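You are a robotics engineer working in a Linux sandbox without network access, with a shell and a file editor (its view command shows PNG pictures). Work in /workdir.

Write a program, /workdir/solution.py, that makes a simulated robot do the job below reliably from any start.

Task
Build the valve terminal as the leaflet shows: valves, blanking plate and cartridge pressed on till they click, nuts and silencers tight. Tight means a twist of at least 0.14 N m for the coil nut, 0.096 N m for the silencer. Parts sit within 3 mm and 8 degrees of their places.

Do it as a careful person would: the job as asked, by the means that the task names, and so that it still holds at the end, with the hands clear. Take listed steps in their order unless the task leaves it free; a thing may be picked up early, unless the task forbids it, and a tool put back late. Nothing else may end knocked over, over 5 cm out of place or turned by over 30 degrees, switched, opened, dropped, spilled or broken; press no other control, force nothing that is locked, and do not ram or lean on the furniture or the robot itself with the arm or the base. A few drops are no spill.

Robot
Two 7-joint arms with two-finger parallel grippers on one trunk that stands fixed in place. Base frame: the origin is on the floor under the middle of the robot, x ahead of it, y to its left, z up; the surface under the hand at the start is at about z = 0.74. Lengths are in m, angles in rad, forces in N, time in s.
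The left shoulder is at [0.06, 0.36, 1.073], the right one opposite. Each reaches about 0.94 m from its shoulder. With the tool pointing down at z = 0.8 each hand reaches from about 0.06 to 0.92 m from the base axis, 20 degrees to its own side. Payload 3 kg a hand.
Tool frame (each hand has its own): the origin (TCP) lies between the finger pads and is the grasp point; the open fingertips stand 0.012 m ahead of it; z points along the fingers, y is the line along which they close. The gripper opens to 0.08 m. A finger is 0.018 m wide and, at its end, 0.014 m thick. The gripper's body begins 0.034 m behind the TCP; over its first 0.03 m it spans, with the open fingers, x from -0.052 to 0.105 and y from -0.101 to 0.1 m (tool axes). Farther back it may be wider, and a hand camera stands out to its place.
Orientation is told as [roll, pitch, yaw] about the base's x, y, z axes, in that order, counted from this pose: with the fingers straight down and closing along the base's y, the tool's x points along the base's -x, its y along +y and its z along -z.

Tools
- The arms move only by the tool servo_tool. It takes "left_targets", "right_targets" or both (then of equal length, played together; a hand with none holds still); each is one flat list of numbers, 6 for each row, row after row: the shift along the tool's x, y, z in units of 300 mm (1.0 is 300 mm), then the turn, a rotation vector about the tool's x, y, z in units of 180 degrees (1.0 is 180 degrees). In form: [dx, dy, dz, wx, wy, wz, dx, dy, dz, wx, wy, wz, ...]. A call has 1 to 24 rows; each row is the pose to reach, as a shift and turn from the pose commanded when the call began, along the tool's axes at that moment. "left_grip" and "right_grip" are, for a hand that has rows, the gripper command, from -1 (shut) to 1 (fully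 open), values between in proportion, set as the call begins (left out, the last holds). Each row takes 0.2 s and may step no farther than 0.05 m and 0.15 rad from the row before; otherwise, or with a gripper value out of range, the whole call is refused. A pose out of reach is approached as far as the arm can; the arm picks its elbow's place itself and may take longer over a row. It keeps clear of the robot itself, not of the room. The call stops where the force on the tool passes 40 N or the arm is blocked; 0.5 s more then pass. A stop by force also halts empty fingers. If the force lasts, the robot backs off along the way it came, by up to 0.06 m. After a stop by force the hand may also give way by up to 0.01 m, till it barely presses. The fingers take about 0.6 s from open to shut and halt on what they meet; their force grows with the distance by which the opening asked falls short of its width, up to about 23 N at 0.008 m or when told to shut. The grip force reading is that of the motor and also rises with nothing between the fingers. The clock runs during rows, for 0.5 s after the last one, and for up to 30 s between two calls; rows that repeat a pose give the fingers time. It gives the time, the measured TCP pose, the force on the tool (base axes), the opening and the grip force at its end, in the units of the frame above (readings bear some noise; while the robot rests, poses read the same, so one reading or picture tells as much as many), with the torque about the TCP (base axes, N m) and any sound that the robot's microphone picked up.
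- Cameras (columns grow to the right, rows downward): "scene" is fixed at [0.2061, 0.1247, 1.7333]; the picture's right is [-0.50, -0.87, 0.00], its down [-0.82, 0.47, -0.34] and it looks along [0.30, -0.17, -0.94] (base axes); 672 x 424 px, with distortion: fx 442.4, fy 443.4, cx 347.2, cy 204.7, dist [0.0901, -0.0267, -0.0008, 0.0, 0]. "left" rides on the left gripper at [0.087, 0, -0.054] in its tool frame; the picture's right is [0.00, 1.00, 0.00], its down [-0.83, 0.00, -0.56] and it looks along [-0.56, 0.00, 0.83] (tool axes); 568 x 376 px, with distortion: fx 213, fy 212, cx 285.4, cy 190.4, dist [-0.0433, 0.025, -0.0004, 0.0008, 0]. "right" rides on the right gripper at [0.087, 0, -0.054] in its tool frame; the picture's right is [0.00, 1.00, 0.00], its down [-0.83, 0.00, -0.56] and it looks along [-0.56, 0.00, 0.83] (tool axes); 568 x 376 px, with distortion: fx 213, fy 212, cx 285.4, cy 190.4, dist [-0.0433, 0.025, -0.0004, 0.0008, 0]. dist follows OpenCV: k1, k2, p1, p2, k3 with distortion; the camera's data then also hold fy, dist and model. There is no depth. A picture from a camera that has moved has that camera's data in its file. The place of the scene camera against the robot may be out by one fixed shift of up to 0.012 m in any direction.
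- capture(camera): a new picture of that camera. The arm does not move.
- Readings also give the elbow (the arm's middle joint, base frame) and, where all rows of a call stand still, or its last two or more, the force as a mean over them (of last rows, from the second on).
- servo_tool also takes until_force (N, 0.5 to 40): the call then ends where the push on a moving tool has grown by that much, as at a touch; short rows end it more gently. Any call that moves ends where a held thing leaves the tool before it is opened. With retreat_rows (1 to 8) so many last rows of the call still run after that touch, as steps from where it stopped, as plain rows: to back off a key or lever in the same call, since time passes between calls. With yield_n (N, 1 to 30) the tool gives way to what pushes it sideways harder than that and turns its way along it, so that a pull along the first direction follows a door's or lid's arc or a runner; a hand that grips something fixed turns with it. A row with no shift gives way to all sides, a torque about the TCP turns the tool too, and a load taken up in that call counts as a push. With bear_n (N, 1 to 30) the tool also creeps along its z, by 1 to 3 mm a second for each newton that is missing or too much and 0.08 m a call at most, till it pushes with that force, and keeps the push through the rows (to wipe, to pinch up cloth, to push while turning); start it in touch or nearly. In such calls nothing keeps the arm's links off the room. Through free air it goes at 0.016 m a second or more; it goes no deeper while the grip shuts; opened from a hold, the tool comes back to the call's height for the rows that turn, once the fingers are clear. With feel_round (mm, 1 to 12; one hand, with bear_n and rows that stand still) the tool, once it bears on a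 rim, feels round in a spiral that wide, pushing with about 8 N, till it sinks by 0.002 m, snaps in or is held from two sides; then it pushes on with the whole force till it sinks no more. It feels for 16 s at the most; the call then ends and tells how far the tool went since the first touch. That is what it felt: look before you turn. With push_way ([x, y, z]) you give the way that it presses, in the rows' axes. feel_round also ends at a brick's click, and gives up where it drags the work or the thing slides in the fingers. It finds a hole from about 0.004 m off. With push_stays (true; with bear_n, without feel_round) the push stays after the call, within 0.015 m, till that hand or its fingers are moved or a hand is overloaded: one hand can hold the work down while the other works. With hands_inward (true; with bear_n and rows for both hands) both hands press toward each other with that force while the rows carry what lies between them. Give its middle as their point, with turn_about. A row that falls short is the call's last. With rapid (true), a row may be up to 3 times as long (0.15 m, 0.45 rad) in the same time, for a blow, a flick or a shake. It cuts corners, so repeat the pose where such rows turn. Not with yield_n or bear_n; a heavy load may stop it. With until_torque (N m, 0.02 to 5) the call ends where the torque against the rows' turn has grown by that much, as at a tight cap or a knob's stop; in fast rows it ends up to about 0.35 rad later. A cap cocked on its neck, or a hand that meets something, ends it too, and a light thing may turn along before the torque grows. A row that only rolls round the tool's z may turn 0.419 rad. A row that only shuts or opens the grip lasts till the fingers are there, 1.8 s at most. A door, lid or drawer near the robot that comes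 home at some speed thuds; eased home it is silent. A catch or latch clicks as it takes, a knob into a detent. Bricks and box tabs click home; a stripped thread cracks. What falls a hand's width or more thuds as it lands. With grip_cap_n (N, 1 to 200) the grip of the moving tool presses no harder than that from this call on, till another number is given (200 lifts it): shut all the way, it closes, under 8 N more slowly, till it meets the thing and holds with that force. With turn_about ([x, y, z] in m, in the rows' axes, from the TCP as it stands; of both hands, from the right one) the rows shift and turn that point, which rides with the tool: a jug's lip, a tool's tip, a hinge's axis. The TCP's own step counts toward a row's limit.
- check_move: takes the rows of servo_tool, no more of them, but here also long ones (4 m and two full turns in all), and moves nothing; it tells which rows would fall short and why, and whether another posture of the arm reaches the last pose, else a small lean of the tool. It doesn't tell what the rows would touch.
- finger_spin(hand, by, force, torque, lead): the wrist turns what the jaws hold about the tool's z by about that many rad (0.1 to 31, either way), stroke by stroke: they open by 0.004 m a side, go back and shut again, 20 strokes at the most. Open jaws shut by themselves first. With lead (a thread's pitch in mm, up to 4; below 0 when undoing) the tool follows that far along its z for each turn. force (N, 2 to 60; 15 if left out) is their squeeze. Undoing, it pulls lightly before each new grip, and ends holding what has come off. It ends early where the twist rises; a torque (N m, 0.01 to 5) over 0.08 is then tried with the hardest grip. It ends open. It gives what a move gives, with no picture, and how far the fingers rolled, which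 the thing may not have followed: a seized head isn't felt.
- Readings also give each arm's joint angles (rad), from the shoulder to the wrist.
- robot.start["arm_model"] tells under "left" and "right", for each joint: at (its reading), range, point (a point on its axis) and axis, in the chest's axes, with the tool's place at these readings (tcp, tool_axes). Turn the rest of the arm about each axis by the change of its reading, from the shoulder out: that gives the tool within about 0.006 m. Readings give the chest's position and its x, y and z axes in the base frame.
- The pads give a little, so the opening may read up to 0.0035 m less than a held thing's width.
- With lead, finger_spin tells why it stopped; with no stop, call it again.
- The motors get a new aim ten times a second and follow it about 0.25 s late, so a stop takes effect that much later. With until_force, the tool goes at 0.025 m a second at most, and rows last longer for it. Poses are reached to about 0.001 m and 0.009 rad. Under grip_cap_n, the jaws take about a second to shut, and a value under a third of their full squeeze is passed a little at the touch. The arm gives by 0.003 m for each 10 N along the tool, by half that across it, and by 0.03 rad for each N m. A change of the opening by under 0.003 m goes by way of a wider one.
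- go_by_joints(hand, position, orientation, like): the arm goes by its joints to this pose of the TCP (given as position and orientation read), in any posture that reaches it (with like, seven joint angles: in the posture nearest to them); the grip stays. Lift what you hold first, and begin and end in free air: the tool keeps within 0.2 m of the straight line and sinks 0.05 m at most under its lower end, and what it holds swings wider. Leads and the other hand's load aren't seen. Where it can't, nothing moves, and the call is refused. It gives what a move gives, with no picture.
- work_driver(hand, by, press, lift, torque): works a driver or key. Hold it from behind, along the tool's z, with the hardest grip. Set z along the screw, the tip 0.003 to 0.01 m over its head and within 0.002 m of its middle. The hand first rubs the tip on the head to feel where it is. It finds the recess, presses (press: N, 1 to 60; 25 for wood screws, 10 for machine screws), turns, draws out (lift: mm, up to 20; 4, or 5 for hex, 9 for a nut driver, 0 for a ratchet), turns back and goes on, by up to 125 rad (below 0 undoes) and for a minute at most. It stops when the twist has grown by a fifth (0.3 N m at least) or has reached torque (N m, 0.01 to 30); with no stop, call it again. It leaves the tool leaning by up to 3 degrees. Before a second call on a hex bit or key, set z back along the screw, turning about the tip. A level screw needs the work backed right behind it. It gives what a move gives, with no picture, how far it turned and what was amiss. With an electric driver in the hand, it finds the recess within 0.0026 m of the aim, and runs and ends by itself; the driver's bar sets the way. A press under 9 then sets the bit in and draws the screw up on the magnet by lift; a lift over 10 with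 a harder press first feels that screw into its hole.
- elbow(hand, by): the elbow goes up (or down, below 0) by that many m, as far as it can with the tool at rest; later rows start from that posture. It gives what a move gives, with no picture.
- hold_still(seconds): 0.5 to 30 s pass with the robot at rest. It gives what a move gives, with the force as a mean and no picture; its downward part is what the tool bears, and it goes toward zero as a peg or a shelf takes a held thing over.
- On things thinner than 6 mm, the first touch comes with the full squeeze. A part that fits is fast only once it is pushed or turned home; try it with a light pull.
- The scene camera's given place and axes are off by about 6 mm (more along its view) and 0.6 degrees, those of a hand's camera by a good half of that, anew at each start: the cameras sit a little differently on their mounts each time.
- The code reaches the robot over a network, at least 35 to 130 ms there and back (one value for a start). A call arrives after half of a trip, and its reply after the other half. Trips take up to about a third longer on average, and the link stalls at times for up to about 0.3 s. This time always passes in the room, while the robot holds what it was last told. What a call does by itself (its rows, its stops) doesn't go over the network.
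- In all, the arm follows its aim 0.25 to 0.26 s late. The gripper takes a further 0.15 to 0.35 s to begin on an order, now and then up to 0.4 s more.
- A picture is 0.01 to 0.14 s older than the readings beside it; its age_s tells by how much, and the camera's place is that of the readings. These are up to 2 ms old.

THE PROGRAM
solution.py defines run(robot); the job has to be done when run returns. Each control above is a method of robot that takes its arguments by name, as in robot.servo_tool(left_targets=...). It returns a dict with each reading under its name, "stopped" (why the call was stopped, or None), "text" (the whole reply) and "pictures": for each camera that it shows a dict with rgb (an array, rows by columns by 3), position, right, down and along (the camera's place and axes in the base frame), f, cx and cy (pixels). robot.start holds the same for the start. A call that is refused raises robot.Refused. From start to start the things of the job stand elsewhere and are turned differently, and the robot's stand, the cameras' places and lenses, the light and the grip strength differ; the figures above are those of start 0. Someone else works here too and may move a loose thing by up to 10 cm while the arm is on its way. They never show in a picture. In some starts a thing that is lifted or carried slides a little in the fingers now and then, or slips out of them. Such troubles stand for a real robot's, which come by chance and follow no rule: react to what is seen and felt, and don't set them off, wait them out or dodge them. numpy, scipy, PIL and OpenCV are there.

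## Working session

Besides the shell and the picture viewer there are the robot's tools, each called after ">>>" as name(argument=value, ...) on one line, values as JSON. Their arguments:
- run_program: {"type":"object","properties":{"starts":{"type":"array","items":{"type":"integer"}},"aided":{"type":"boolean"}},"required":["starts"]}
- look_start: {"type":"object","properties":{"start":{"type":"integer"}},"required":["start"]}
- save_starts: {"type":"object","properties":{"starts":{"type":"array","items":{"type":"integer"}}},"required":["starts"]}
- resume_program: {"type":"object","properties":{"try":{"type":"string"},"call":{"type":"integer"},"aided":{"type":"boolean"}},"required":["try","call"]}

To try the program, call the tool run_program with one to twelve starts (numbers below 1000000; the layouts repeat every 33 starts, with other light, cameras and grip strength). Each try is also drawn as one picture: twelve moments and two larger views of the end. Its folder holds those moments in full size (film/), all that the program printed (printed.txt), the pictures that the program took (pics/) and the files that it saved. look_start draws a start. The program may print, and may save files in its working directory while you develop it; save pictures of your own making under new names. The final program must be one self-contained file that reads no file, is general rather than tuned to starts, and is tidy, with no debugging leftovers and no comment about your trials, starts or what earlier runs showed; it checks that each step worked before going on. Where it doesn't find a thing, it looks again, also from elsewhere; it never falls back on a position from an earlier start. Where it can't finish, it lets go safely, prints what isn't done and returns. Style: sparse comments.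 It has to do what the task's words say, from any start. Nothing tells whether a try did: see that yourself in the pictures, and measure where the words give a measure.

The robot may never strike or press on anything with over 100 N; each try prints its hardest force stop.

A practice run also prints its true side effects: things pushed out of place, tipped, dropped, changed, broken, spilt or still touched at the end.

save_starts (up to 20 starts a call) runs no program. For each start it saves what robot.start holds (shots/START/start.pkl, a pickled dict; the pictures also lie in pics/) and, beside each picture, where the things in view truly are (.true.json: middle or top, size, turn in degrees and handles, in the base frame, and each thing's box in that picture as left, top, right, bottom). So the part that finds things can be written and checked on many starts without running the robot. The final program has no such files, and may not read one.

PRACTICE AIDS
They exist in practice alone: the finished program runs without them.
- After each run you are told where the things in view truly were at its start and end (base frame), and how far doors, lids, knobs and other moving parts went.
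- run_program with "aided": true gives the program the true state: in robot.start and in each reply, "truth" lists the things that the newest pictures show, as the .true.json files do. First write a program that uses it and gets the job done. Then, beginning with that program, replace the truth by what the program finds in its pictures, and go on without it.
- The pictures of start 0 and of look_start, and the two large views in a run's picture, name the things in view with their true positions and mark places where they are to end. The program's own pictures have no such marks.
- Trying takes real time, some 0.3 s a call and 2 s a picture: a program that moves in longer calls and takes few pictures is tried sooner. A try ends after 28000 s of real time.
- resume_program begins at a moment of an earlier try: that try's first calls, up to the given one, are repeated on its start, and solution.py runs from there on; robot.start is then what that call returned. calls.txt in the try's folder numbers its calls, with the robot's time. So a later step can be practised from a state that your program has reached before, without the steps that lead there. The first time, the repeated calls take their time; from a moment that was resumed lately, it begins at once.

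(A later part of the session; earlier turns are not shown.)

View /workdir/start0/pics/000_scene.png

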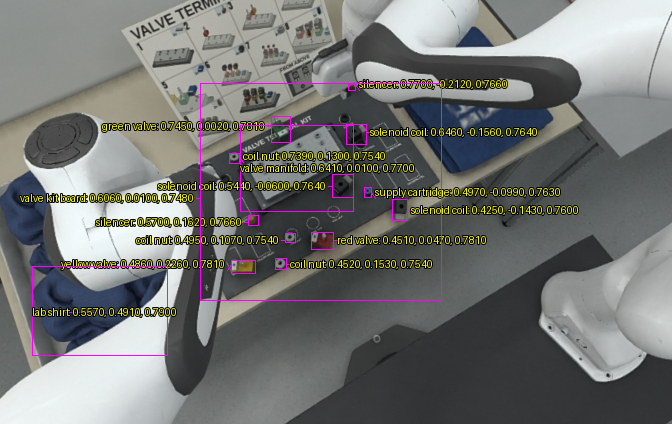

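```bash
cd /workdir; cat runs/012_start190/solution.py; head -c 5000 runs/012_start190/printed.txt
```

```text
import numpy as np, cv2, pickle, time
from scipy.spatial.transform import Rotation as Rot
np.set_printoptions(precision=4,suppress=True,linewidth=160)
R0=np.diag([-1.,1.,-1.])
def rot(v): return Rot.from_rotvec(v).as_matrix()
def rv(R): return Rot.from_matrix(R).as_rotvec()
def rz(a): return rot([0,0,a])
def ry(a): return rot([0,a,0])
def rx(a): return rot([a,0,0])
def split(h,p,R):
    z=R[:,2];ax=np.cross([0,0,-1.],z);s=np.linalg.norm(ax)
    v=ax/max(s,1e-9)*np.arctan2(s,-z[2]);Q=rot(-v)@R@R0
    sg=1 if h=='right' else -1
    mid=np.arctan2(p[1]+sg*0.36,p[0]-0.06)+sg*np.pi/4
    return v,mid+(np.arctan2(Q[1,0],Q[0,0])-mid+np.pi)%(2*np.pi)-np.pi
class B:
    def __init__(s,robot):
        s.r=robot; s.last=dict(robot.start); s.log=[]
    def pose(s,h):
        return np.array(s.last[h+'_position']),Rot.from_euler('xyz',s.last[h+'_orientation']).as_matrix()@R0
    def call(s,name,**k):
        r=getattr(s.r,name)(**k)
        s.last.update(r)
        return r
    def show(s,h,r,tag=''):
        skip=('_joint','_elbow','chest','joints allow','left_' if h=='right' else 'right_')
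        print(tag,'|',' | '.join(l for l in r['text'].split('\n') if not any(k in l for k in skip)).replace(h+'_',''))
    def move(s,h,p,R=None,grip=None,step=0.04,astep=0.13,hold=0,fine=0,**k):
        p0,Ra=s.pose(h)
        if R is None: R=Ra
        p=np.array(p,float)
        v0,a0=split(h,p0,Ra);v1,a1=split(h,p,R)
        n=max(1,int(np.ceil(max(np.linalg.norm(p-p0)/step,(np.linalg.norm(v1-v0)+abs(a1-a0))/astep))))
        m=min(n,24-hold);rows=[]
        for i in list(range(1,m+1))+[m]*hold:
            t=i/n
            rows+=list(Ra.T@(p-p0)*t/0.3)+list(rv(Ra.T@rot(v0+(v1-v0)*t)@rz(a0+(a1-a0)*t)@R0)/np.pi)
        a={h+'_targets':[float(x) for x in rows]}
        if grip is not None: a[h+'_grip']=grip
        r=s.call('servo_tool',**a,**k)
        if r['stopped']: print('stopped',r['stopped']); return r
        if m<n: return s.move(h,p,R,None,step,astep,hold,fine,**k)
        if fine: return s.move(h,p,R,None,step,astep,1,fine-1,**k)
        return r
    def rel(s,h,d=(0,0,0),w=(0,0,0),n=1,hold=0,grip=None,**k):
        rows=[]
        for i in list(range(1,n+1))+[n]*hold: rows+=list(np.array(d)*i/n/0.3)+list(np.array(w)*i/n/np.pi)
        a={h+'_targets':[float(x) for x in rows]}
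        if grip is not None: a[h+'_grip']=grip
        return s.call('servo_tool',**a,**k)
    def snap(s,h,tag=''):
        r=s.call('capture',camera=h)
        s.log.append(dict(tag=tag,cam=h,pic=r['pictures'][h],truth=r.get('truth'),pose={a:s.pose(a) for a in('left','right')},width={a:s.last[a+'_width'] for a in('left','right')}))
        return r
    def save(s): pickle.dump(s.log,open('log.pkl','wb'))
CAMP=np.array([0.0868,0,-0.0529])
def tool(yaw=0,pitch=0,roll=0):
    return rz(np.radians(yaw))@ry(-np.radians(pitch))@rx(np.radians(roll))@R0
def view(b,h,target,dist,yaw,pitch,off=15,tag='',snap=True):
    R=tool(yaw,pitch)
    a=np.radians(34.2-off); d=R@np.array([-np.sin(a),0,np.cos(a)])
    p=np.array(target)-d*dist-R@CAMP
    b.move(h,p,R,hold=2)
    if snap: b.snap(h,tag)
def find(T,name): return [t for t in T if t['name']==name]
def gw(w): return w/0.04-1
M=np.array([0.691,0.01,0.786])
PARK={'left':[0.4,0.45,1.05],'right':[0.4,-0.45,1.05]}
def up(b,h,z=0.9): b.move(h,b.pose(h)[0]*[1,1,0]+[0,0,z])
def pick(b,h,c,yaw,z,w):
    b.move(h,[*c,0.9],tool(yaw),grip=gw(w)); b.move(h,[*c,z+0.02],tool(yaw)); b.move(h,[*c,z],tool(yaw),fine=1)
    b.show(h,b.rel(h,grip=-1,hold=3),'grip'); up(b,h,0.92)
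def over(b,h,xy,z,yaw):
    b.move(h,[M[0]+xy[0],M[1]+xy[1],0.92],tool(yaw)); b.move(h,M+[*xy,z],tool(yaw),fine=2)
def release(b,h,w):
    b.rel(h,grip=gw(w),hold=2); up(b,h,0.92)
def park(b,h): b.move(h,PARK[h],R0)
def _show(s,h,r,tag=''):
    skip=('_joint','_elbow','chest','joints allow','stops so far','left_' if h=='right' else 'right_')
    t=' | '.join(l for l in r['text'].split('\n') if not any(k in l for k in skip)).replace(h+'_','')
    for a,c in(('orientation','o'),('position','p'),('wrist_force','F'),('finger_force','ff'),('ft_torque','T'),('time_s','t'),('mean force','mF'),("the force on the tool changed by as much as was asked; the commanded pose now lies on the row's line, as far along as the tool got",'TOUCH')): t=t.replace(a,c)
    print(tag,'|',t)
B.show=_show
def near(b,name,xy):
    T=[t for t in b.snap('scene')['truth'] if t['name']==name]
    for t in T:
        if np.hypot(*(np.array(t['centre'][:2])-xy))<0.03: print('   TRUE',{k:v for k,v in t.items() if k not in('box','size')})
def dirn(a): return np.array([np.cos(np.radians(a)),np.sin(np.radians(a))])
def run(robot):
    b=B(robot); park(b,'left'); h='right'
    seed=int(robot.start['pictures']['scene']['rgb'].astype(int).sum());rng=np.random.default_rng(seed)
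    var=seed%3
    out=open('exp.txt','w')
    def P(*a): print(*a,file=out,flush=True)
    b.show=lambda h,r,t:short(r,t)
    P('variant',var)
    def heard(r): return ' '.join(l for l in r['text'].split('\n') if 'heard' in l)
    def short(r,tag):
        p,R=b.pose(h)
        P(tag,'t',r['time_s'],'p',np.round((p-M)*1000,1),'yaw %.2f'%r[h+'_orientation'][2],'F',r.get(h+'_mean force',r[h+'_wrist_force']),'T',r[h+'_ft_torque'],'w',r[h+'_width'],'ff',r[h+'_finger_force'],(r['stopped'] or '')[15:50],heard(r));return r
    def tr(names,xy):
        for t in b.snap(h)['truth']:
            if t['name'] in names and np.hypot(*(np.array(t['centre'][:2])-M[:2]-xy))<0.015: P('   TRUE',t['name'],np.round((t['centre']-M)*1000),t['yaw'],t['tilt'])
    def world(d,n=1,**k): return b.rel(h,b.pose(h)[1].T@np.array(d,float),n=n,**k)
    def insert(xy,z,yaw,offs,f=15,ok=None):
        b.move(h,[M[0]+xy[0],M[1]+xy[1],0.92],tool(yaw))
        a=rng.uniform(0,360)
        for o in offs:
            b.move(h,M+[*(xy+dirn(a)*o*1e-3),z],tool(yaw),fine=1)
            r1=short(b.rel(h,[0,0,0.016],n=8,until_force=4),' touch off %.1f dir %d'%(o,a))
            r=short(b.rel(h,hold=7,bear_n=f),'  bear')
            if 'snap' in heard(r)+heard(r1) or (ok and b.pose(h)[0][2]-M[2]<ok): return
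            world([0,0,0.008])
    def screw(xy,w,z,lead,tq,y0,a,mode,zmin=0):
        c=b.pose(h)[0].copy();n=int(np.ceil(a/0.4))
        for s in range(11):
            rows=[0]*6
            for i in list(range(1,n+1))+[n]: rows+=[0,0,(0.0005+lead*1e-3*a/6.283*i/n)/0.3 if c[2]>zmin else 0,0,0,a*i/n/np.pi]
            k={}
            if mode==1: k['yield_n']=2
            r=short(b.call('servo_tool',right_targets=rows,right_grip=-1,until_torque=tq,**k),'  turn')
            if r['stopped']: break
            c[:2]=b.pose(h)[0][:2] if mode==1 else c[:2]+np.array(r[h+'_wrist_force'][:2])*0.00006
            c[2]=max(zmin,c[2]-lead*1e-3*a/6.283)
            p,R=b.pose(h);d=R.T@(c-p);rows=[0]*6
            for i in range(1,n+1): rows+=[*(d*i/n/0.3),0,0,-a*i/n/np.pi]
            try: short(b.call('servo_tool',right_targets=rows,right_grip=gw(w)),'  back')
            except robot.Refused as e:
                P(e);b.rel(h,grip=gw(w));b.move(h,c,tool(y0))
        b.rel(h,grip=gw(w),hold=1)
        b.move(h,c,tool(15))
        rows=[0]*6
        for i in range(1,11): rows+=[0,0,0,0,0,0.05*i/np.pi]
        short(b.call('servo_tool',right_targets=rows,right_grip=-1),'  slip')
        b.rel(h,grip=gw(w),hold=1)
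    G=np.array([0.028,-0.025])
    if var<2:
        pick(b,h,[0.563,0.036]+0.006*dirn(90),90,0.790,0.03)
        insert(G,0.042+0.011,0,(3,2,1.2,0));b.rel(h,grip=gw(0.022),hold=1);tr(['green valve'],G)
        if var==0:
            for d in ([1,0,0],[0,1,0],[0,0,1]):
                b.move(h,M+[*G,0.058],tool(0 if d[0]==0 else 90),fine=1);short(b.rel(h,grip=-1,hold=2),'grip')
                for i in range(7):
                    r=short(world(np.array(d)*(0.0012 if d[2] else 0.0007),hold=2),'  push%s'%d)
                    if 'pop' in heard(r): break
                b.move(h,M+[*G,0.058],None);short(b.rel(h,hold=6,bear_n=15),'  repress');b.rel(h,grip=gw(0.022),hold=1)
            tr(['green valve'],G)
        up(b,h,0.92)
        pick(b,h,np.array((0.57,-0.101))-0.007*dirn(33),33,0.776,0.042);o=rng.uniform(0,2);over(b,h,G+o*1e-3*dirn(rng.uniform(0,360)),0.028+0.069,0)
        short(b.rel(h,[0,0,0.05],n=20,until_force=5),'coil off %.1f'%o); release(b,h,0.036)
        pick(b,h,[0.613,-0.223],90,0.762,0.032);o=rng.uniform(0,1.5);over(b,h,G+o*1e-3*dirn(rng.uniform(0,360)),0.014+0.069,215)
        short(b.rel(h,[0,0,0.012],n=10,until_force=3),'nut off %.1f'%o);tr(['coil nut','green valve'],G)
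        mode=int(rng.integers(2));P('mode',mode)
        screw(G,0.03,0,1.1,0.12,215,4.8,mode)
        tr(['coil nut','solenoid coil','green valve'],G)
        short(b.rel(h,grip=-1,hold=1),'grip');short(b.rel(h,hold=7,bear_n=20),'  repress')
        release(b,h,0.035)
    else:
        pick(b,h,[0.52,-0.155],0,0.748+0.032,0.035); insert(np.array([-0.033,0]),0.032+0.004,0,(3,2,1.2,0)); release(b,h,0.03); tr(['supply cartridge'],[-0.033,0])
        S=np.array([-0.033,-0.062])
        pick(b,h,[0.6,-0.029],0,0.748+0.041,0.035); insert(S,0.041+0.004,215,(3,2,1.2,0),4,0.039);tr(['silencer'],S)
        mode=int(rng.integers(2));P('mode',mode)
        screw(S,0.023,0,1.0,0.08,215,4.8,mode,0.8225);tr(['silencer'],S)
        b.move(h,M+[*S,0.024],tool(15));rows=[0]*6
        for i in range(1,11): rows+=[0,0,0,0,0,0.05*i/np.pi]
        short(b.call('servo_tool',right_targets=rows,right_grip=-1),'  deep slip');release(b,h,0.03);tr(['silencer'],S)
```

```bash
cd /workdir; sed -n '/^def run/,$p' solution.py; ls runs/013_start0 runs/012_start190; python3 - <<'E'
import pickle
st=pickle.load(open('shots/0/start.pkl','rb'))
print(st.keys()); print(st['arm_model']['left']); print(st['text'][:1500])
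E
```

```text
def run(robot):
    rig=Rig(robot);log=[];out=open('exp.txt','w')
    def P(*a): print(*a,file=out,flush=True)
    np.set_printoptions(precision=3,suppress=True,linewidth=200)
    things={}
    def note(r):
        for t in r.get('truth',[]): things[(t['name'],tuple(np.round(t['centre'],2)))]=t
    note(robot.start)
    M=[t for t in things.values() if t['name']=='valve manifold']
    M=M[0]['centre'] if M else np.add([t for t in things.values() if t['name']=='valve kit board'][0]['centre'],[0.035,0,0])
    rig.board=frame([M[0],M[1],0.748])
    rng=np.random.default_rng(int(robot.start['pictures']['scene']['rgb'].astype(int).sum()))
    def go(a,T,tag,opening=None):
        q,ok=a.solve(T[None])
        t0=rig.readings['time_s']
        r=a.play(list(a.path(a.pose,T,0.045,0.28))+[T],opening,rapid=True)
        P(tag,a.name,ok[0],'dt %.1f'%(r['time_s']-t0),'miss',np.array(a.miss(T))*1000,'dq',a.read('joint angles')-q[0],r['stopped'])
    def snap(a,tag,**k):
        r=rig.call('capture',camera=a.name);note(r)
        log.append(dict(tag=tag,cam=a.name,pic=r['pictures'][a.name],truth=r.get('truth'),pose=rig.board@a.pose,width=a.width,**k))
    def park(a): go(a,frame([0.47-M[0],a.side*0.45,0.40],attitude(0)),'park')
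    for name in ('left','right'):
        a=rig.arms[name];s=a.side
        if name=='left': park(rig.arms['right'])
        for yaw,slant in ((60*s,35),(-20*s,8),(-100*s,35),(-180*s,10)):
            c=np.array([[-0.04+dx,s*0.14,0] for dx in (0,0.03,-0.03,0.06,-0.06,0.1)])
            T=np.array([a.gaze(p,0.28,(yaw+dy)*DEG,slant*DEG) for dy in (0,-20*s,20*s) for p in c]);ok=a.solve(T)[1]
            if not ok.any(): P('unreachable',name,yaw);continue
            go(a,T[ok.argmax()],'survey');snap(a,'survey')
        parts=[t for t in things.values() if 'tilt' in t and max(t['size'])<0.08 and (t['centre'][1]-M[1])*s>=0]
        for t in sorted(parts,key=lambda t:t['centre'][0]):
            c=np.array(t['centre'])-rig.board[:3,3]
            T=np.array([frame([c[0],c[1],max(0.085,t['foot_top_z'][1]-0.748+0.04)],attitude(y,p)) for p in (0,0.25,-0.25) for y in rng.uniform(-3.2,3.2,12)])
            cam=apply(T,np.array([[0.105,0,-0.034],[0,0.1,-0.034],[0,-0.1,-0.034]]))
            ok=a.solve(T)[1]&(cam[...,0].max(1)<0.2)&(cam[...,1].max(1)<0.34)
            if ok.any():
                T0=T[ok.argmax()];go(a,shifted(T0,[0,0,0.06]),'over',0.05);go(a,T0,'down');snap(a,'pre',part=t);go(a,shifted(T0,[0,0,0.06]),'up')
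            else: P('unreachable part',t['name'],c)
            if t['tilt']>2:
                T=np.array([a.gaze(c,0.19,y,25*DEG) for y in rng.uniform(0,6.28)+np.array([0,2.1,4.2,1,3.1,5.2])]);ok=a.solve(T)[1]&(T[:,0,3]<0.14)
                for T0 in T[ok][:2]: go(a,T0,'extra',0.08);snap(a,'extra',part=t)
        a.play([a.pose],0.08)
        if name=='left': park(a)
    pickle.dump(dict(log=log,things=list(things.values()),M=M,start=robot.start),open('data.pkl','wb'))
runs/012_start190:
calls.txt
exp.txt
film
film.png
pics
printed.txt
solution.py

runs/013_start0:
calls.txt
data.pkl
exp.txt
film
film.png
pics
printed.txt
solution.py
dict_keys(['stopped', 'text', 'time_s', 'left_position', 'left_orientation', 'left_wrist_force', 'left_ft_torque', 'left_width', 'left_finger_force', 'left_joint angles', 'left_elbow', 'right_position', 'right_orientation', 'right_wrist_force', 'right_ft_torque', 'right_width', 'right_finger_force', 'right_joint angles', 'right_elbow', 'chest position', 'chest axes', 'pictures', 'arm_model'])
{'at': [0.11135, -0.20071, 0.09006, 2.3534, 0.02147, 0.98821, 0.18815], 'range': [[-2.86234, 2.86234], [-1.72788, 1.72788], [-2.86234, 2.86234], [0.10472, 3.03687], [-2.86234, 2.86234], [-0.57596, 3.12414], [-3.64774, 2.07694]], 'point': [[0.06, 0.36, 0.0], [0.06, 0.36, 0.0], [-0.0026, 0.367, 0.3097], [0.0766, 0.3507, 0.326], [0.4359, 0.2806, 0.1836], [0.4359, 0.2806, 0.1836], [0.5223, 0.2642, 0.0766]], 'axis': [[0.0, 0.0, -1.0], [0.1111, 0.9938, 0.0], [0.1982, -0.0221, -0.9799], [0.1982, 0.98, 0.0179], [-0.8204, 0.1559, 0.5502], [0.1867, 0.9824, 0.0], [0.0, 0.0, 1.0]], 'slides': [False, False, False, False, False, False, False], 'tcp': [0.5223, 0.2642, -0.0234], 'tool_axes': [[-1.0, -0.0004, 0.0], [-0.0004, 1.0, 0.0], [0.0, 0.0, -1.0]]}
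time_s: 0.0
left_position: [0.5223, 0.2645, 1.0495]
left_orientation: [0.0, 0.0, 0.0]
left_wrist_force: [0.0, -0.2, 0.6]
left_ft_torque: [-0.02, 0.01, -0.01]
left_width: 0.0798
left_finger_force: 0.0
left_joint angles: [0.112, -0.201, 0.091, 2.353, 0.021, 0.988, 0.188]
left_elbow: [0.0744, 0.3533, 1.3986]
right_position: [0.5848, -0.1382, 1.0696]
right_orientation: [0.0, 0.0, 0.0]
right_wrist_force: [-0.1, -0.2, 0.6]
right_ft_torque: [-0.02, 0.0, 0.03]
right_width: 0.0802
right_finger_force: 0.0
right_joint angles: [0.318, 0.068, 0.084, 1.988, -0.007, 1.086, 0.403]
right_elbow: [0.1581, -0.3177, 1.3817]
chest position: [-0.0001, 0.0, 1.0731]
chest axes: [[1.0, 0.0004, 0.0], [-0.0004, 1.0, 0.0], [0.0, 0.0, 1.0]]
```

```bash
cd /workdir; for r in 190 223 256; do echo == $r; cut -c1-190 runs/012_start$r/exp.txt | head -60; done
```

```text
== 190
variant 0
grip t 10.7 p [-127.7   31.6    3.4] yaw 1.57 F [-0.66, -0.15, 0.19] T [0.0, -0.01, 0.02] w 0.0086 ff 22.7  
 touch off 3.0 dir 6 t 19.2 p [ 31.4 -23.5  48.2] yaw -0.01 F [0.0, 0.1, 0.1] T [0.0, 0.03, -0.01] w 0.0086 ff 22.8 6 (right hand): the force on the to 
  bear t 21.4 p [ 33.1 -23.1  47.9] yaw -0.01 F [-2.28, -1.86, 12.22] T [-0.12, 0.07, 0.0] w 0.0086 ff 22.8  
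 touch off 2.0 dir 6 t 25.6 p [ 29.9 -24.8  46.1] yaw -0.01 F [-0.1, 0.0, 0.2] T [0.02, 0.03, -0.03] w 0.0086 ff 22.8 5 (right hand): the force on the to 
  bear t 27.8 p [ 30.4 -24.7  41.3] yaw -0.01 F [-4.68, -0.73, 10.71] T [0.0, 0.04, -0.02] w 0.0086 ff 23.3  
 touch off 1.2 dir 6 t 32.7 p [ 29.4 -24.7  41.4] yaw -0.01 F [1.2, -0.7, 1.1] T [0.01, 0.0, 0.01] w 0.0086 ff 22.9 8 (right hand): the force on the to 
  bear t 34.9 p [ 29.7 -24.4  40.9] yaw -0.01 F [-2.56, -1.5, 12.25] T [-0.06, -0.06, 0.01] w 0.0086 ff 22.5  
 touch off 0.0 dir 6 t 39.7 p [ 28.5 -24.4  41.4] yaw 0.00 F [0.4, -0.8, 1.6] T [0.01, -0.04, 0.0] w 0.0086 ff 23.4 8 (right hand): the force on the to 
  bear t 41.9 p [ 27.7 -24.7  40.2] yaw 0.00 F [-7.36, -5.57, 12.32] T [-0.01, -0.14, -0.04] w 0.0086 ff 23.5  heard: snap
   TRUE green valve [ 22. -25.  33.] -89.0 0
grip t 50.0 p [ 28.3 -25.2  58.4] yaw 1.56 F [0.03, 0.09, -0.11] T [0.0, 0.0, 0.03] w 0.0082 ff 22.8  
  push[1, 0, 0] t 51.2 p [ 28.8 -25.3  58.9] yaw 1.56 F [-1.13, 0.56, 0.25] T [0.0, 0.07, 0.04] w 0.0082 ff 23.0  
  push[1, 0, 0] t 52.4 p [ 29.3 -25.4  58.8] yaw 1.56 F [-2.11, 0.32, 0.04] T [0.02, 0.11, 0.02] w 0.0082 ff 23.1  
  push[1, 0, 0] t 53.6 p [ 29.9 -25.   58.2] yaw 1.56 F [-3.05, -0.72, -0.15] T [-0.03, 0.14, 0.01] w 0.0083 ff 23.1  
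  push[1, 0, 0] t 54.8 p [ 30.  -25.1  58.2] yaw 1.56 F [-3.47, -0.01, 0.28] T [0.02, 0.19, 0.07] w 0.0082 ff 23.0  
  push[1, 0, 0] t 56.0 p [ 30.6 -25.2  58.4] yaw 1.57 F [-4.98, -0.15, -0.13] T [0.03, 0.2, -0.02] w 0.0083 ff 23.1  
  push[1, 0, 0] t 57.1 p [ 30.9 -25.1  58.4] yaw 1.57 F [-5.95, 0.27, -0.01] T [0.01, 0.28, 0.01] w 0.0081 ff 22.8  
  push[1, 0, 0] t 58.3 p [ 31.  -25.2  58.4] yaw 1.57 F [-5.78, 0.18, -0.12] T [0.02, 0.3, 0.02] w 0.0081 ff 23.2  
  repress t 61.1 p [ 28.3 -24.6  55.3] yaw 1.57 F [-10.66, -3.01, 12.47] T [-0.01, 0.13, 0.03] w 0.008 ff 23.0  heard: snap
grip t 69.1 p [ 28.1 -24.9  57.4] yaw 0.00 F [0.23, 1.14, -0.14] T [0.06, -0.03, -0.01] w 0.0082 ff 22.6  
  push[0, 1, 0] t 70.3 p [ 28.1 -24.9  57.4] yaw 0.00 F [0.4, 2.11, 0.0] T [0.06, -0.01, 0.03] w 0.0082 ff 23.1  
  push[0, 1, 0] t 71.5 p [ 28.1 -24.9  57.4] yaw 0.00 F [-3.32, 0.69, 0.68] T [0.07, 0.02, -0.01] w 0.0082 ff 23.2  
  push[0, 1, 0] t 72.7 p [ 28.1 -24.9  57.4] yaw 0.00 F [-3.34, 0.93, 0.41] T [0.01, -0.02, -0.02] w 0.0082 ff 23.2  
  push[0, 1, 0] t 73.9 p [ 28.1 -24.8  57.4] yaw 0.00 F [-2.23, -1.22, 0.47] T [0.04, 0.04, -0.02] w 0.0082 ff 22.4  
  push[0, 1, 0] t 75.1 p [ 28.2 -24.8  57.4] yaw 0.00 F [-4.21, -3.86, 1.02] T [0.05, 0.01, 0.0] w 0.0082 ff 23.3  
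  push[0, 1, 0] t 76.2 p [ 29.4 -23.1  58.8] yaw 0.00 F [-0.25, -2.6, 1.76] T [-0.13, 0.01, -0.01] w 0.0083 ff 23.1  heard: pop
  repress t 79.0 p [ 28.8 -24.7  55.5] yaw 0.00 F [-2.03, -4.49, 11.94] T [-0.08, 0.03, -0.02] w 0.0083 ff 23.4  heard: snap
grip t 84.2 p [ 28.3 -24.6  57.4] yaw 0.00 F [-0.05, -0.11, 0.12] T [0.0, -0.01, 0.0] w 0.0083 ff 22.5  
  push[0, 0, 1] t 85.4 p [ 28.3 -24.6  57.4] yaw 0.00 F [0.39, 0.34, -2.12] T [0.03, -0.02, 0.01] w 0.0083 ff 22.7  
  push[0, 0, 1] t 86.6 p [ 28.3 -24.7  57.4] yaw 0.00 F [0.93, 0.64, -7.28] T [0.01, -0.01, 0.02] w 0.0083 ff 23.3  
  push[0, 0, 1] t 87.8 p [ 28.3 -24.7  57.4] yaw 0.00 F [0.66, 0.8, -10.78] T [0.02, -0.01, -0.03] w 0.0083 ff 22.6  
  push[0, 0, 1] t 89.0 p [ 28.3 -24.5  58.1] yaw 0.00 F [-0.01, 0.72, -11.81] T [0.0, -0.01, 0.0] w 0.0082 ff 22.7  
  push[0, 0, 1] t 90.2 p [ 28.3 -24.4  59.5] yaw 0.00 F [-0.33, 0.74, -11.66] T [-0.03, 0.01, -0.04] w 0.0082 ff 23.2  
  push[0, 0, 1] t 91.4 p [ 28.3 -24.6  60.5] yaw 0.00 F [-0.18, 0.41, -11.93] T [-0.03, -0.01, 0.01] w 0.0082 ff 23.1  
  push[0, 0, 1] t 92.5 p [ 28.2 -24.8  63.2] yaw 0.00 F [0.09, 2.59, -11.27] T [0.03, 0.0, 0.02] w 0.008 ff 22.6  
  repress t 95.3 p [ 29.6 -24.7  61.3] yaw 0.00 F [-7.4, -2.74, 12.14] T [-0.03, 0.06, 0.02] w 0.008 ff 22.8  
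   TRUE green valve [ 22. -25.  33.] -90.0 0
grip t 106.5 p [-126.5 -115.6  -10.9] yaw 0.58 F [0.07, -0.14, 0.16] T [-0.01, 0.01, 0.0] w 0.0257 ff 23.2  
coil off 0.0 t 117.2 p [ 27.9 -25.1  51.3] yaw -0.00 F [0.2, 0.2, 0.0] T [0.01, 0.03, 0.03] w 0.0257 ff 22.7 20 (right hand): the force on the t 
grip t 128.1 p [ -78.  -232.8  -24.4] yaw 1.57 F [0.17, 0.02, 0.16] T [-0.01, -0.01, 0.0] w 0.021 ff 23.1  
nut off 1.2 t 138.5 p [ 27.1 -25.7  77.1] yaw -2.52 F [-0.7, 0.5, -0.8] T [0.01, 0.0, 0.03] w 0.0211 ff 23.3 7 (right hand): the force on the to 
   TRUE green valve [ 22. -25.  33.] -90.0 0
   TRUE coil nut [ 28. -25.  70.] 157.0 0
mode 1
  turn t 142.9 p [ 27.8 -24.7  77.3] yaw -1.05 F [0.6, -0.7, 2.1] T [-0.03, 0.03, 0.03] w 0.0211 ff 22.7  heard: pop
  back t 146.5 p [ 27.8 -24.2  75.6] yaw -2.52 F [-1.4, 0.3, -0.2] T [-0.03, -0.05, -0.01] w 0.0301 ff 0.3  
  turn t 151.3 p [ 28.6 -25.   75. ] yaw -1.06 F [-0.7, -1.1, 0.3] T [-0.05, -0.01, 0.03] w 0.021 ff 22.8  
  back t 155.0 p [ 28.6 -24.6  75. ] yaw -2.53 F [-0.4, 0.4, 0.5] T [0.01, 0.0, 0.0] w 0.0299 ff 0.0  
  turn t 159.5 p [ 28.8 -25.4  74. ] yaw -1.06 F [0.4, -0.5, -0.3] T [-0.03, 0.0, 0.0] w 0.0212 ff 23.1  
  back t 163.1 p [ 28.9 -24.4  74.9] yaw -2.54 F [0.1, 0.2, 0.2] T [-0.02, -0.03, -0.05] w 0.0298 ff 0.1  
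  turn t 167.9 p [ 28.7 -24.7  73.7] yaw -1.07 F [-0.6, -0.9, 0.3] T [-0.03, 0.05, 0.04] w 0.0209 ff 23.1  
  back t 171.2 p [ 29.2 -24.6  73. ] yaw -2.54 F [0.1, -0.4, 0.3] T [-0.01, -0.01, -0.02] w 0.0294 ff 0.1  
  turn t 175.8 p [ 28.5 -25.3  72.2] yaw -1.07 F [-0.1, -0.2, 0.8] T [-0.01, 0.02, 0.0] w 0.0211 ff 23.1  
  back t 179.5 p [ 28.3 -25.5  72.6] yaw -2.55 F [-0.4, 0.1, -0.3] T [-0.04, -0.02, 0.02] w 0.0303 ff 0.0  
  turn t 184.3 p [ 28.5 -25.7  71.5] yaw -1.08 F [0.1, -0.5, 0.7] T [-0.05, -0.01, -0.01] w 0.0211 ff 23.3  
  back t 187.8 p [ 29.7 -25.5  72.2] yaw -2.56 F [1.0, 1.0, 0.2] T [0.0, 0.04, 0.0] w 0.03 ff 0.0  
  turn t 192.4 p [ 29.1 -25.9  70.7] yaw -1.08 F [-0.2, -0.7, 0.2] T [-0.05, 0.01, 0.02] w 0.021 ff 22.8  
  back t 196.0 p [ 29.1 -25.   71.5] yaw -2.56 F [-0.1, 0.0, -0.9] T [0.03, 0.0, -0.02] w 0.0303 ff 0.1  
  turn t 200.6 p [ 28.8 -25.5  70.2] yaw -0.72 F [-0.3, -0.5, -0.5] T [-0.06, 0.02, -0.03] w 0.0207 ff 23.4 14 (right hand): the torque grew by 
== 223
variant 0
grip t 9.9 p [-127.9   31.8    3.7] yaw 1.56 F [-0.15, -0.12, 0.11] T [-0.03, -0.01, -0.02] w 0.0089 ff 40.4  
 touch off 3.0 dir 339 t 18.1 p [ 29.1 -25.   47.3] yaw -0.00 F [-2.4, 0.9, 1.7] T [0.04, 0.12, 0.0] w 0.0089 ff 40.8 5 (right hand): the force on the to 
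  bear t 20.3 p [ 27.9 -24.8  41.2] yaw 0.00 F [-6.91, -0.04, 10.35] T [-0.09, 0.02, 0.07] w 0.0089 ff 40.9  heard: snap
   TRUE green valve [ 22. -25.  33.] -89.0 0
grip t 28.2 p [ 28.6 -24.   58.7] yaw 1.57 F [-0.18, -0.17, 0.27] T [0.01, -0.01, -0.01] w 0.0081 ff 41.3  
  push[1, 0, 0] t 29.4 p [ 28.6 -24.   58.7] yaw 1.57 F [-0.22, 0.37, -0.05] T [-0.02, 0.01, 0.02] w 0.0081 ff 41.2  
  push[1, 0, 0] t 30.5 p [ 29.1 -23.9  58.7] yaw 1.57 F [-2.27, -1.4, 0.67] T [-0.05, 0.1, 0.03] w 0.0081 ff 40.9  
  push[1, 0, 0] t 31.7 p [ 29.3 -23.9  58.6] yaw 1.57 F [-3.31, -1.7, 0.77] T [-0.09, 0.23, 0.02] w 0.0081 ff 40.4  
  push[1, 0, 0] t 32.8 p [ 29.7 -23.8  58.6] yaw 1.57 F [-4.71, -1.44, 1.21] T [-0.04, 0.25, 0.02] w 0.0081 ff 40.7  
  push[1, 0, 0] t 34.0 p [ 29.8 -23.8  58.6] yaw 1.57 F [-5.32, -1.23, -0.11] T [-0.06, 0.24, 0.0] w 0.0081 ff 41.3  
  push[1, 0, 0] t 35.1 p [ 29.8 -23.8  58.7] yaw 1.57 F [-4.92, -0.76, 0.03] T [-0.04, 0.24, 0.0] w 0.0081 ff 40.7  
  push[1, 0, 0] t 36.3 p [ 30.2 -23.7  58.5] yaw 1.57 F [-6.63, -1.08, 1.8] T [-0.06, 0.29, 0.0] w 0.0082 ff 41.4  
  repress t 39.0 p [ 28.7 -24.1  57.4] yaw 1.57 F [-11.58, -3.03, 13.17] T [-0.04, 0.18, 0.0] w 0.0081 ff 40.8  heard: snap
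grip t 46.7 p [ 28.6 -24.8  58.1] yaw 0.00 F [0.63, 1.4, -0.34] T [-0.05, 0.01, 0.0] w 0.0081 ff 41.2  
  push[0, 1, 0] t 47.9 p [ 28.6 -24.8  58.1] yaw 0.00 F [3.04, 1.03, -0.07] T [-0.02, 0.02, 0.03] w 0.0081 ff 41.3  
  push[0, 1, 0] t 49.0 p [ 28.6 -24.7  58.1] yaw 0.00 F [1.12, -1.97, 0.45] T [-0.04, 0.03, 0.02] w 0.0081 ff 40.9  
  push[0, 1, 0] t 50.2 p [ 28.6 -24.7  58.1] yaw 0.00 F [2.67, -2.77, 1.7] T [-0.07, 0.0, 0.04] w 0.0081 ff 41.0  
  push[0, 1, 0] t 51.3 p [ 28.6 -24.7  58.1] yaw 0.00 F [2.25, -3.02, 1.81] T [-0.04, 0.0, 0.01] w 0.0081 ff 41.4  
  push[0, 1, 0] t 52.5 p [ 28.8 -23.6  58.2] yaw 0.00 F [0.2, -5.0, 2.32] T [-0.22, -0.01, 0.05] w 0.0081 ff 41.0  heard: pop
  repress t 55.2 p [ 28.8 -24.7  58.2] yaw -0.00 F [-1.24, -6.5, 13.55] T [-0.12, 0.09, 0.0] w 0.0081 ff 41.4  
grip t 60.1 p [ 26.6 -24.7  57.3] yaw -0.00 F [0.24, 1.23, -0.15] T [0.04, -0.02, 0.01] w 0.0077 ff 40.6  
  push[0, 0, 1] t 61.2 p [ 26.6 -24.7  57.3] yaw 0.00 F [-2.3, 1.67, -0.98] T [0.03, 0.0, 0.02] w 0.0077 ff 41.2  
  push[0, 0, 1] t 62.4 p [ 26.9 -25.6  60.1] yaw 0.00 F [-0.85, 2.48, -0.56] T [0.14, 0.07, 0.02] w 0.0077 ff 40.7  heard: pop
  repress t 65.1 p [ 29.5 -24.4  57.8] yaw -0.00 F [-3.31, -1.43, 13.04] T [-0.07, 0.05, -0.02] w 0.0077 ff 40.5  
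   TRUE green valve [ 22. -25.  34.] -90.0 0
grip t 74.5 p [-127.1 -115.4  -10.2] yaw 0.57 F [-0.09, 0.12, -0.22] T [0.01, 0.01, -0.02] w 0.0 ff 31.4  
coil off 1.3 t 82.9 p [ 28.2 -26.   78.5] yaw 0.00 F [0.1, 0.2, 0.3] T [0.01, -0.02, 0.02] w 0.0 ff 31.7 11 (right hand): the force on the t 
grip t 93.4 p [ -78.5 -233.8  -24.4] yaw 1.57 F [0.09, 0.16, 0.07] T [0.0, -0.04, 0.04] w 0.0208 ff 40.7  
nut off 1.2 t 104.1 p [ 28.  -25.2  77.9] yaw -2.53 F [0.8, 0.4, 0.1] T [0.03, 0.01, -0.02] w 0.0206 ff 40.6 9 (right hand): the force on the to 
   TRUE green valve [ 22. -25.  34.] -90.0 1
   TRUE coil nut [ 27. -26.  71.] 149.0 1
mode 1
  turn t 108.5 p [ 28.4 -25.6  77.2] yaw -1.06 F [0.0, 0.1, 0.1] T [-0.05, -0.01, 0.01] w 0.0206 ff 40.7  
  back t 112.2 p [ 28.6 -25.2  77.5] yaw -2.54 F [0.8, 0.1, -0.9] T [-0.02, -0.02, 0.02] w 0.0307 ff 0.3  
  turn t 116.9 p [ 28.4 -25.3  76.4] yaw -1.06 F [-0.6, 0.0, 0.8] T [0.03, 0.01, 0.0] w 0.0203 ff 41.1  
  back t 120.2 p [ 29.  -26.7  76.2] yaw -2.54 F [0.4, -0.3, -0.7] T [0.05, -0.03, -0.03] w 0.0295 ff 0.2  
  turn t 125.0 p [ 28.1 -26.4  75.2] yaw -1.06 F [-0.2, 0.0, 0.9] T [0.04, -0.02, -0.01] w 0.0209 ff 41.0  
  back t 128.5 p [ 27.6 -25.2  75.4] yaw -2.55 F [0.5, 0.9, -0.5] T [-0.01, 0.02, -0.01] w 0.0297 ff 0.1  
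  turn t 133.2 p [ 28.1 -26.   74.6] yaw -1.07 F [-0.2, 0.0, 0.4] T [-0.02, 0.0, 0.04] w 0.0209 ff 41.5  
  back t 136.6 p [ 27.4 -25.8  74.3] yaw -2.55 F [0.9, -0.6, -1.1] T [-0.02, 0.01, -0.01] w 0.0298 ff 0.0  
  turn t 141.3 p [ 27.5 -26.2  73.6] yaw -1.08 F [-0.5, 0.5, 0.3] T [0.03, 0.01, -0.03] w 0.0206 ff 40.3  
  back t 144.7 p [ 26.3 -25.6  72.9] yaw -2.56 F [0.3, -0.2, -0.1] T [0.02, 0.01, -0.03] w 0.0298 ff 0.1  
  turn t 149.4 p [ 27.2 -25.7  72.6] yaw -1.08 F [0.5, -0.8, 0.1] T [0.01, 0.01, 0.03] w 0.0212 ff 40.8  
  back t 153.0 p [ 26.6 -25.1  72.3] yaw -2.56 F [-0.2, 0.9, 0.2] T [0.01, -0.03, -0.01] w 0.0298 ff 0.1  
  turn t 157.7 p [ 27.3 -25.4  71.9] yaw -1.09 F [0.1, 0.7, 0.2] T [0.01, 0.01, 0.02] w 0.0209 ff 41.0  
  back t 161.2 p [ 26.4 -25.7  70.8] yaw -2.57 F [-0.9, -1.1, 0.4] T [-0.01, 0.03, 0.02] w 0.0302 ff 0.1  
  turn t 165.4 p [ 27.2 -24.9  70.9] yaw -0.22 F [0.6, 0.8, 1.2] T [0.0, 0.03, 0.0] w 0.0209 ff 41.0 12 (right hand): the torque grew by 
  slip t 171.5 p [ 26.5 -24.9  71.7] yaw -0.23 F [-0.7, 2.0, 0.3] T [0.17, 0.01, 0.19] w 0.0203 ff 41.2  
   TRUE green valve [ 22. -25.  34.] -92.0 0
   TRUE coil nut [ 28. -25.  63.] 148.0 0
grip t 173.8 p [ 27.  -26.4  71.5] yaw -0.24 F [-0.12, 0.14, -0.14] T [-0.01, -0.01, -0.02] w 0.0207 ff 41.4  
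  repress t 176.0 p [ 27.8 -24.8  69.5] yaw -0.24 F [-4.02, -0.54, 16.49] T [-0.22, 0.05, -0.03] w 0.0205 ff 40.9  
== 256
variant 2
grip t 8.6 p [-171.  -164.2   -6.5] yaw 0.00 F [0.02, 0.03, 0.08] T [-0.04, 0.01, 0.02] w 0.0148 ff 40.6  
 touch off 3.0 dir 155 t 15.4 p [-36.5   2.2  31.7] yaw 0.00 F [0.8, 0.4, 1.0] T [0.0, -0.04, 0.0] w 0.0148 ff 40.1 4 (right hand): the force on the to 
  bear t 17.6 p [-34.6   2.7  30.9] yaw 0.00 F [-1.56, -1.57, 13.56] T [-0.01, 0.05, 0.0] w 0.0148 ff 40.0  
 touch off 2.0 dir 155 t 21.7 p [-34.9   0.7  31.5] yaw 0.00 F [-0.4, 0.7, 0.0] T [0.01, -0.01, 0.02] w 0.0148 ff 40.3 4 (right hand): the force on the to 
  bear t 23.9 p [-32.9   0.3  24.3] yaw 0.00 F [-0.69, -3.18, 11.0] T [-0.01, 0.03, 0.01] w 0.0148 ff 40.6  heard: snap
   TRUE supply cartridge [-33.   0.   9.] 115.0 0
grip t 33.6 p [-91.1 -38.2   3.4] yaw -0.00 F [-0.12, 0.07, -0.15] T [-0.04, 0.03, 0.01] w 0.0129 ff 40.8  
 touch off 3.0 dir 239 t 46.2 p [-34.7 -64.1  41.4] yaw -2.53 F [-0.3, 0.6, -0.8] T [0.03, -0.01, -0.01] w 0.0129 ff 39.8 4 (right hand): the force on the to 
  bear t 48.4 p [-34.4 -63.9  41.4] yaw -2.53 F [-0.52, -0.27, 3.49] T [-0.03, 0.0, 0.02] w 0.0128 ff 39.8  
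 touch off 2.0 dir 239 t 52.6 p [-34.3 -63.5  41.2] yaw -2.53 F [0.5, -0.4, -0.6] T [-0.01, -0.04, -0.03] w 0.0128 ff 40.1 5 (right hand): the force on the to 
  bear t 54.8 p [-33.4 -63.8  41.4] yaw -2.53 F [-0.85, 0.28, 3.19] T [0.03, 0.02, 0.03] w 0.0128 ff 40.2  
 touch off 1.2 dir 239 t 59.1 p [-33.8 -62.7  40.3] yaw -2.53 F [-0.3, 0.5, 0.0] T [0.01, -0.05, 0.0] w 0.0128 ff 39.9 5 (right hand): the force on the to 
  bear t 61.3 p [-34.  -62.6  39.9] yaw -2.53 F [2.0, 0.81, 2.89] T [0.05, -0.09, -0.02] w 0.0128 ff 40.2  
 touch off 0.0 dir 239 t 65.7 p [-32.6 -61.6  37.6] yaw -2.53 F [-0.4, 0.8, 0.0] T [-0.01, 0.0, -0.01] w 0.0128 ff 40.1 5 (right hand): the force on the to 
  bear t 67.9 p [-32.5 -61.6  37.6] yaw -2.53 F [-4.14, -1.56, 3.53] T [-0.04, 0.02, 0.02] w 0.0128 ff 40.2  
   TRUE silencer [-33. -62.  14.] -91.0 0
mode 1
  turn t 72.4 p [-33.1 -61.5  36.8] yaw -1.05 F [-3.3, -0.6, 2.2] T [0.0, 0.02, -0.05] w 0.0128 ff 40.0  
  back t 76.4 p [-31.4 -62.2  35.2] yaw -2.53 F [1.0, 0.1, -0.3] T [-0.02, 0.0, -0.01] w 0.0228 ff 0.1  
  turn t 81.1 p [-32.9 -61.9  34.5] yaw -1.06 F [-0.3, 0.7, -0.1] T [-0.02, -0.01, -0.02] w 0.0129 ff 40.1  
  back t 84.9 p [-32.3 -61.8  36.1] yaw -2.54 F [0.8, 0.3, 0.4] T [0.01, 0.02, -0.06] w 0.0231 ff 0.1  
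  turn t 89.4 p [-33.1 -61.5  35.5] yaw -1.06 F [-0.5, 0.3, 0.9] T [0.0, -0.02, 0.0] w 0.0127 ff 40.1  
  back t 93.3 p [-33.7 -62.   37. ] yaw -2.54 F [-0.3, 0.7, 1.0] T [-0.01, -0.05, 0.02] w 0.0225 ff 0.1  
  turn t 97.8 p [-32.5 -61.7  37.2] yaw -0.46 F [-1.4, -0.3, 0.5] T [-0.04, 0.03, 0.09] w 0.0124 ff 40.3 13 (right hand): the torque grew by 
  slip t 104.1 p [-33.3 -61.6  37.5] yaw -0.24 F [-1.6, -0.2, 3.2] T [0.01, 0.01, 0.09] w 0.0119 ff 40.0  
   TRUE silencer [-33. -62.  12.] -92.0 0
  deep slip t 110.5 p [-33.8 -61.3  24.6] yaw -0.23 F [0.1, 0.5, -0.8] T [0.01, 0.01, 0.11] w 0.0171 ff 39.9  
   TRUE silencer [-33. -62.  12.] -92.0 0
```

```bash
cd /workdir; for r in 190 289 322 355 388 421 454 487; do echo == $r $(head -1 runs/012_start$r/exp.txt) $(grep mode runs/012_start$r/exp.txt); grep -E "slip|torque grew|pop|repress" runs/012_start$r/exp.txt | grep -v push | tail -6 | cut -c1-170; done; echo; tail -25 runs/012_start190/printed.txt | cut -c1-400
```

```text
== 190 variant 0 mode 1
  repress t 79.0 p [ 28.8 -24.7  55.5] yaw 0.00 F [-2.03, -4.49, 11.94] T [-0.08, 0.03, -0.02] w 0.0083 ff 23.4  heard: snap
  repress t 95.3 p [ 29.6 -24.7  61.3] yaw 0.00 F [-7.4, -2.74, 12.14] T [-0.03, 0.06, 0.02] w 0.008 ff 22.8  
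  turn t 142.9 p [ 27.8 -24.7  77.3] yaw -1.05 F [0.6, -0.7, 2.1] T [-0.03, 0.03, 0.03] w 0.0211 ff 22.7  heard: pop
  turn t 200.6 p [ 28.8 -25.5  70.2] yaw -0.72 F [-0.3, -0.5, -0.5] T [-0.06, 0.02, -0.03] w 0.0207 ff 23.4 14 (right hand): the torque grew by 
  slip t 207.3 p [ 29.5 -25.9  71.3] yaw -0.24 F [0.4, 0.3, -0.6] T [0.06, -0.03, 0.07] w 0.0208 ff 22.5  
  repress t 212.4 p [ 30.6 -25.4  68.4] yaw -0.24 F [-3.24, -1.8, 16.19] T [-0.17, 0.16, 0.0] w 0.0212 ff 22.7  heard: snap
== 289 variant 0 mode 0
  repress t 80.9 p [ 30.  -24.5  59. ] yaw -0.01 F [-6.74, -2.17, 10.1] T [-0.03, 0.09, -0.03] w 0.0081 ff 27.8  
  turn t 125.9 p [ 27.8 -25.6  77.2] yaw -1.04 F [1.9, 1.4, -1.0] T [0.07, -0.1, 0.0] w 0.0209 ff 27.8  heard: pop
  turn t 177.0 p [ 27.7 -24.6  71.3] yaw -0.48 F [-0.4, 0.0, -0.7] T [0.04, 0.02, 0.06] w 0.0212 ff 28.2 13 (right hand): the torque grew by 
  slip t 183.1 p [ 27.4 -24.9  72.3] yaw -0.23 F [-2.2, 1.2, 0.1] T [0.0, -0.02, 0.22] w 0.0209 ff 28.6  
grip t 185.9 p [ 28.6 -25.3  72.5] yaw -0.24 F [0.02, 1.05, 0.17] T [0.09, 0.01, 0.01] w 0.0211 ff 27.7  heard: pop
  repress t 188.1 p [ 29.6 -25.2  68.5] yaw -0.24 F [-4.05, -1.55, 15.78] T [-0.14, 0.24, 0.05] w 0.0211 ff 28.0  heard: snap
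== 322 variant 0 mode 1
  repress t 39.4 p [ 29.4 -22.3  44.1] yaw 1.57 F [-1.77, 0.6, 9.43] T [-0.01, 0.19, 0.02] w 0.0001 ff 23.4  
  repress t 58.1 p [ 28.5 -26.   19.5] yaw 0.00 F [-0.26, -0.31, 1.06] T [0.0, 0.02, -0.01] w 0.0 ff 23.9  
  repress t 74.4 p [ 28.2 -24.4  19.3] yaw -0.01 F [-0.25, -0.13, 1.24] T [0.01, 0.03, -0.01] w 0.0 ff 23.3  
  slip t 221.0 p [ 29.3 -25.1  61.2] yaw -0.23 F [0.1, -0.1, 0.5] T [0.0, -0.03, -0.01] w 0.0001 ff 22.8  
  repress t 226.4 p [ 30.3 -24.2  51.9] yaw -0.23 F [-5.84, -2.79, 14.08] T [0.01, 0.12, 0.05] w 0.0002 ff 23.0  
== 355 variant 2 mode 1
  turn t 90.4 p [-32.4 -62.   36.9] yaw -0.46 F [0.1, 0.1, -0.1] T [0.0, 0.01, -0.08] w 0.0125 ff 44.2 13 (right hand): the torque grew by 
  slip t 96.6 p [-32.9 -61.9  37.2] yaw -0.23 F [0.4, -1.1, 2.6] T [0.0, -0.03, 0.15] w 0.0122 ff 43.9  
  deep slip t 102.5 p [-32.9 -61.6  24.1] yaw -0.23 F [0.8, 0.7, -0.2] T [0.01, 0.0, 0.23] w 0.0173 ff 44.3  
== 388 variant 1 mode 0
  turn t 68.0 p [ 27.2 -24.6  77.5] yaw -0.59 F [-1.6, -0.3, 0.5] T [0.0, -0.02, 0.04] w 0.0212 ff 21.2 14 (right hand): the torque grew by 
  slip t 74.8 p [ 28.2 -25.   78.5] yaw -0.24 F [-0.6, -3.7, 0.3] T [0.0, -0.02, 0.05] w 0.0208 ff 21.3  
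  repress t 79.8 p [ 28.7 -24.8  74.8] yaw -0.24 F [-4.92, -6.58, 15.52] T [-0.29, 0.23, 0.01] w 0.0212 ff 20.8  heard: snap
== 421 variant 1 mode 0
  turn t 64.0 p [ 28.7 -26.7  79. ] yaw -1.03 F [0.1, -0.1, -0.1] T [-0.06, -0.01, -0.01] w 0.0206 ff 35.0  heard: pop
  turn t 121.1 p [ 28.6 -25.   72.2] yaw 2.75 F [-1.8, 1.9, 0.9] T [0.05, 0.05, -0.04] w 0.0208 ff 35.0 5 (right hand): the torque grew by  
  slip t 130.3 p [ 28.9 -25.2  73.2] yaw -0.23 F [-0.3, 1.4, 0.5] T [-0.01, -0.01, 0.14] w 0.0208 ff 35.0  
  repress t 135.0 p [ 28.9 -25.   71.9] yaw -0.24 F [-6.82, -3.13, 16.83] T [-0.06, 0.11, -0.05] w 0.0211 ff 35.0  heard: snap
== 454 variant 2 mode 1
  turn t 77.5 p [-32.7 -61.8  36.2] yaw -0.72 F [-2.2, 0.4, 0.8] T [0.0, 0.03, 0.04] w 0.0124 ff 29.6 14 (right hand): the torque grew by 
  slip t 84.2 p [-33.1 -61.5  37.4] yaw -0.23 F [0.4, -3.0, 1.9] T [-0.01, -0.06, 0.11] w 0.0123 ff 29.1  
  deep slip t 90.0 p [-32.4 -61.8  24.8] yaw -0.23 F [0.6, -0.8, 0.5] T [-0.01, -0.02, 0.12] w 0.0178 ff 28.5  
== 487 variant 0 mode 1
  repress t 60.9 p [ 28.8 -25.4  19.2] yaw 1.57 F [-0.18, -0.17, 1.13] T [0.0, 0.04, 0.02] w 0.0 ff 34.7  
  repress t 79.5 p [ 28.3 -24.8  19.4] yaw 0.00 F [-0.32, -0.07, 1.52] T [-0.03, 0.04, 0.0] w 0.0 ff 35.1  
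  repress t 95.7 p [ 27.7 -25.7  19.5] yaw 0.00 F [-0.31, -0.23, 1.0] T [-0.01, 0.02, 0.0] w 0.0 ff 34.1  
  slip t 240.7 p [ 29.  -21.5  60.8] yaw -0.24 F [0.0, 0.0, 0.5] T [0.02, 0.02, -0.01] w 0.0 ff 34.4  
  repress t 245.7 p [ 29.6 -24.2  48.3] yaw -0.24 F [-6.44, -5.63, 13.64] T [-0.25, 0.17, -0.05] w 0.0 ff 34.7  
```

```bash
cd /workdir; ls runs/005_start37 runs/006_start70; grep -n -i "finger_spin" runs/*/calls.txt | head; cut -c1-330 runs/006_start70/printed.txt | grep -i -E "spin|twist" | head -20;  cut -c1-400 runs/005_start37/printed.txt | grep -i -E "spin|twist" | head
```

```text
runs/005_start37:
calls.txt
film
film.png
log.pkl
pics
printed.txt
solution.py

runs/006_start70:
calls.txt
film
film.png
log.pkl
pics
printed.txt
solution.py
runs/009_start58/calls.txt:127:127 189.8 s finger_spin
runs/009_start58/calls.txt:129:129 192.0 s finger_spin
runs/009_start58/calls.txt:131:131 194.3 s finger_spin
runs/009_start58/calls.txt:133:133 196.5 s finger_spin
runs/009_start58/calls.txt:135:135 198.7 s finger_spin
runs/009_start58/calls.txt:137:137 200.9 s finger_spin
runs/010_start58/calls.txt:42:42 92.4 s finger_spin
runs/010_start58/calls.txt:44:44 125.8 s finger_spin
runs/010_start58/calls.txt:76:76 193.8 s finger_spin
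runs/010_start58/calls.txt:78:78 222.3 s finger_spin
```

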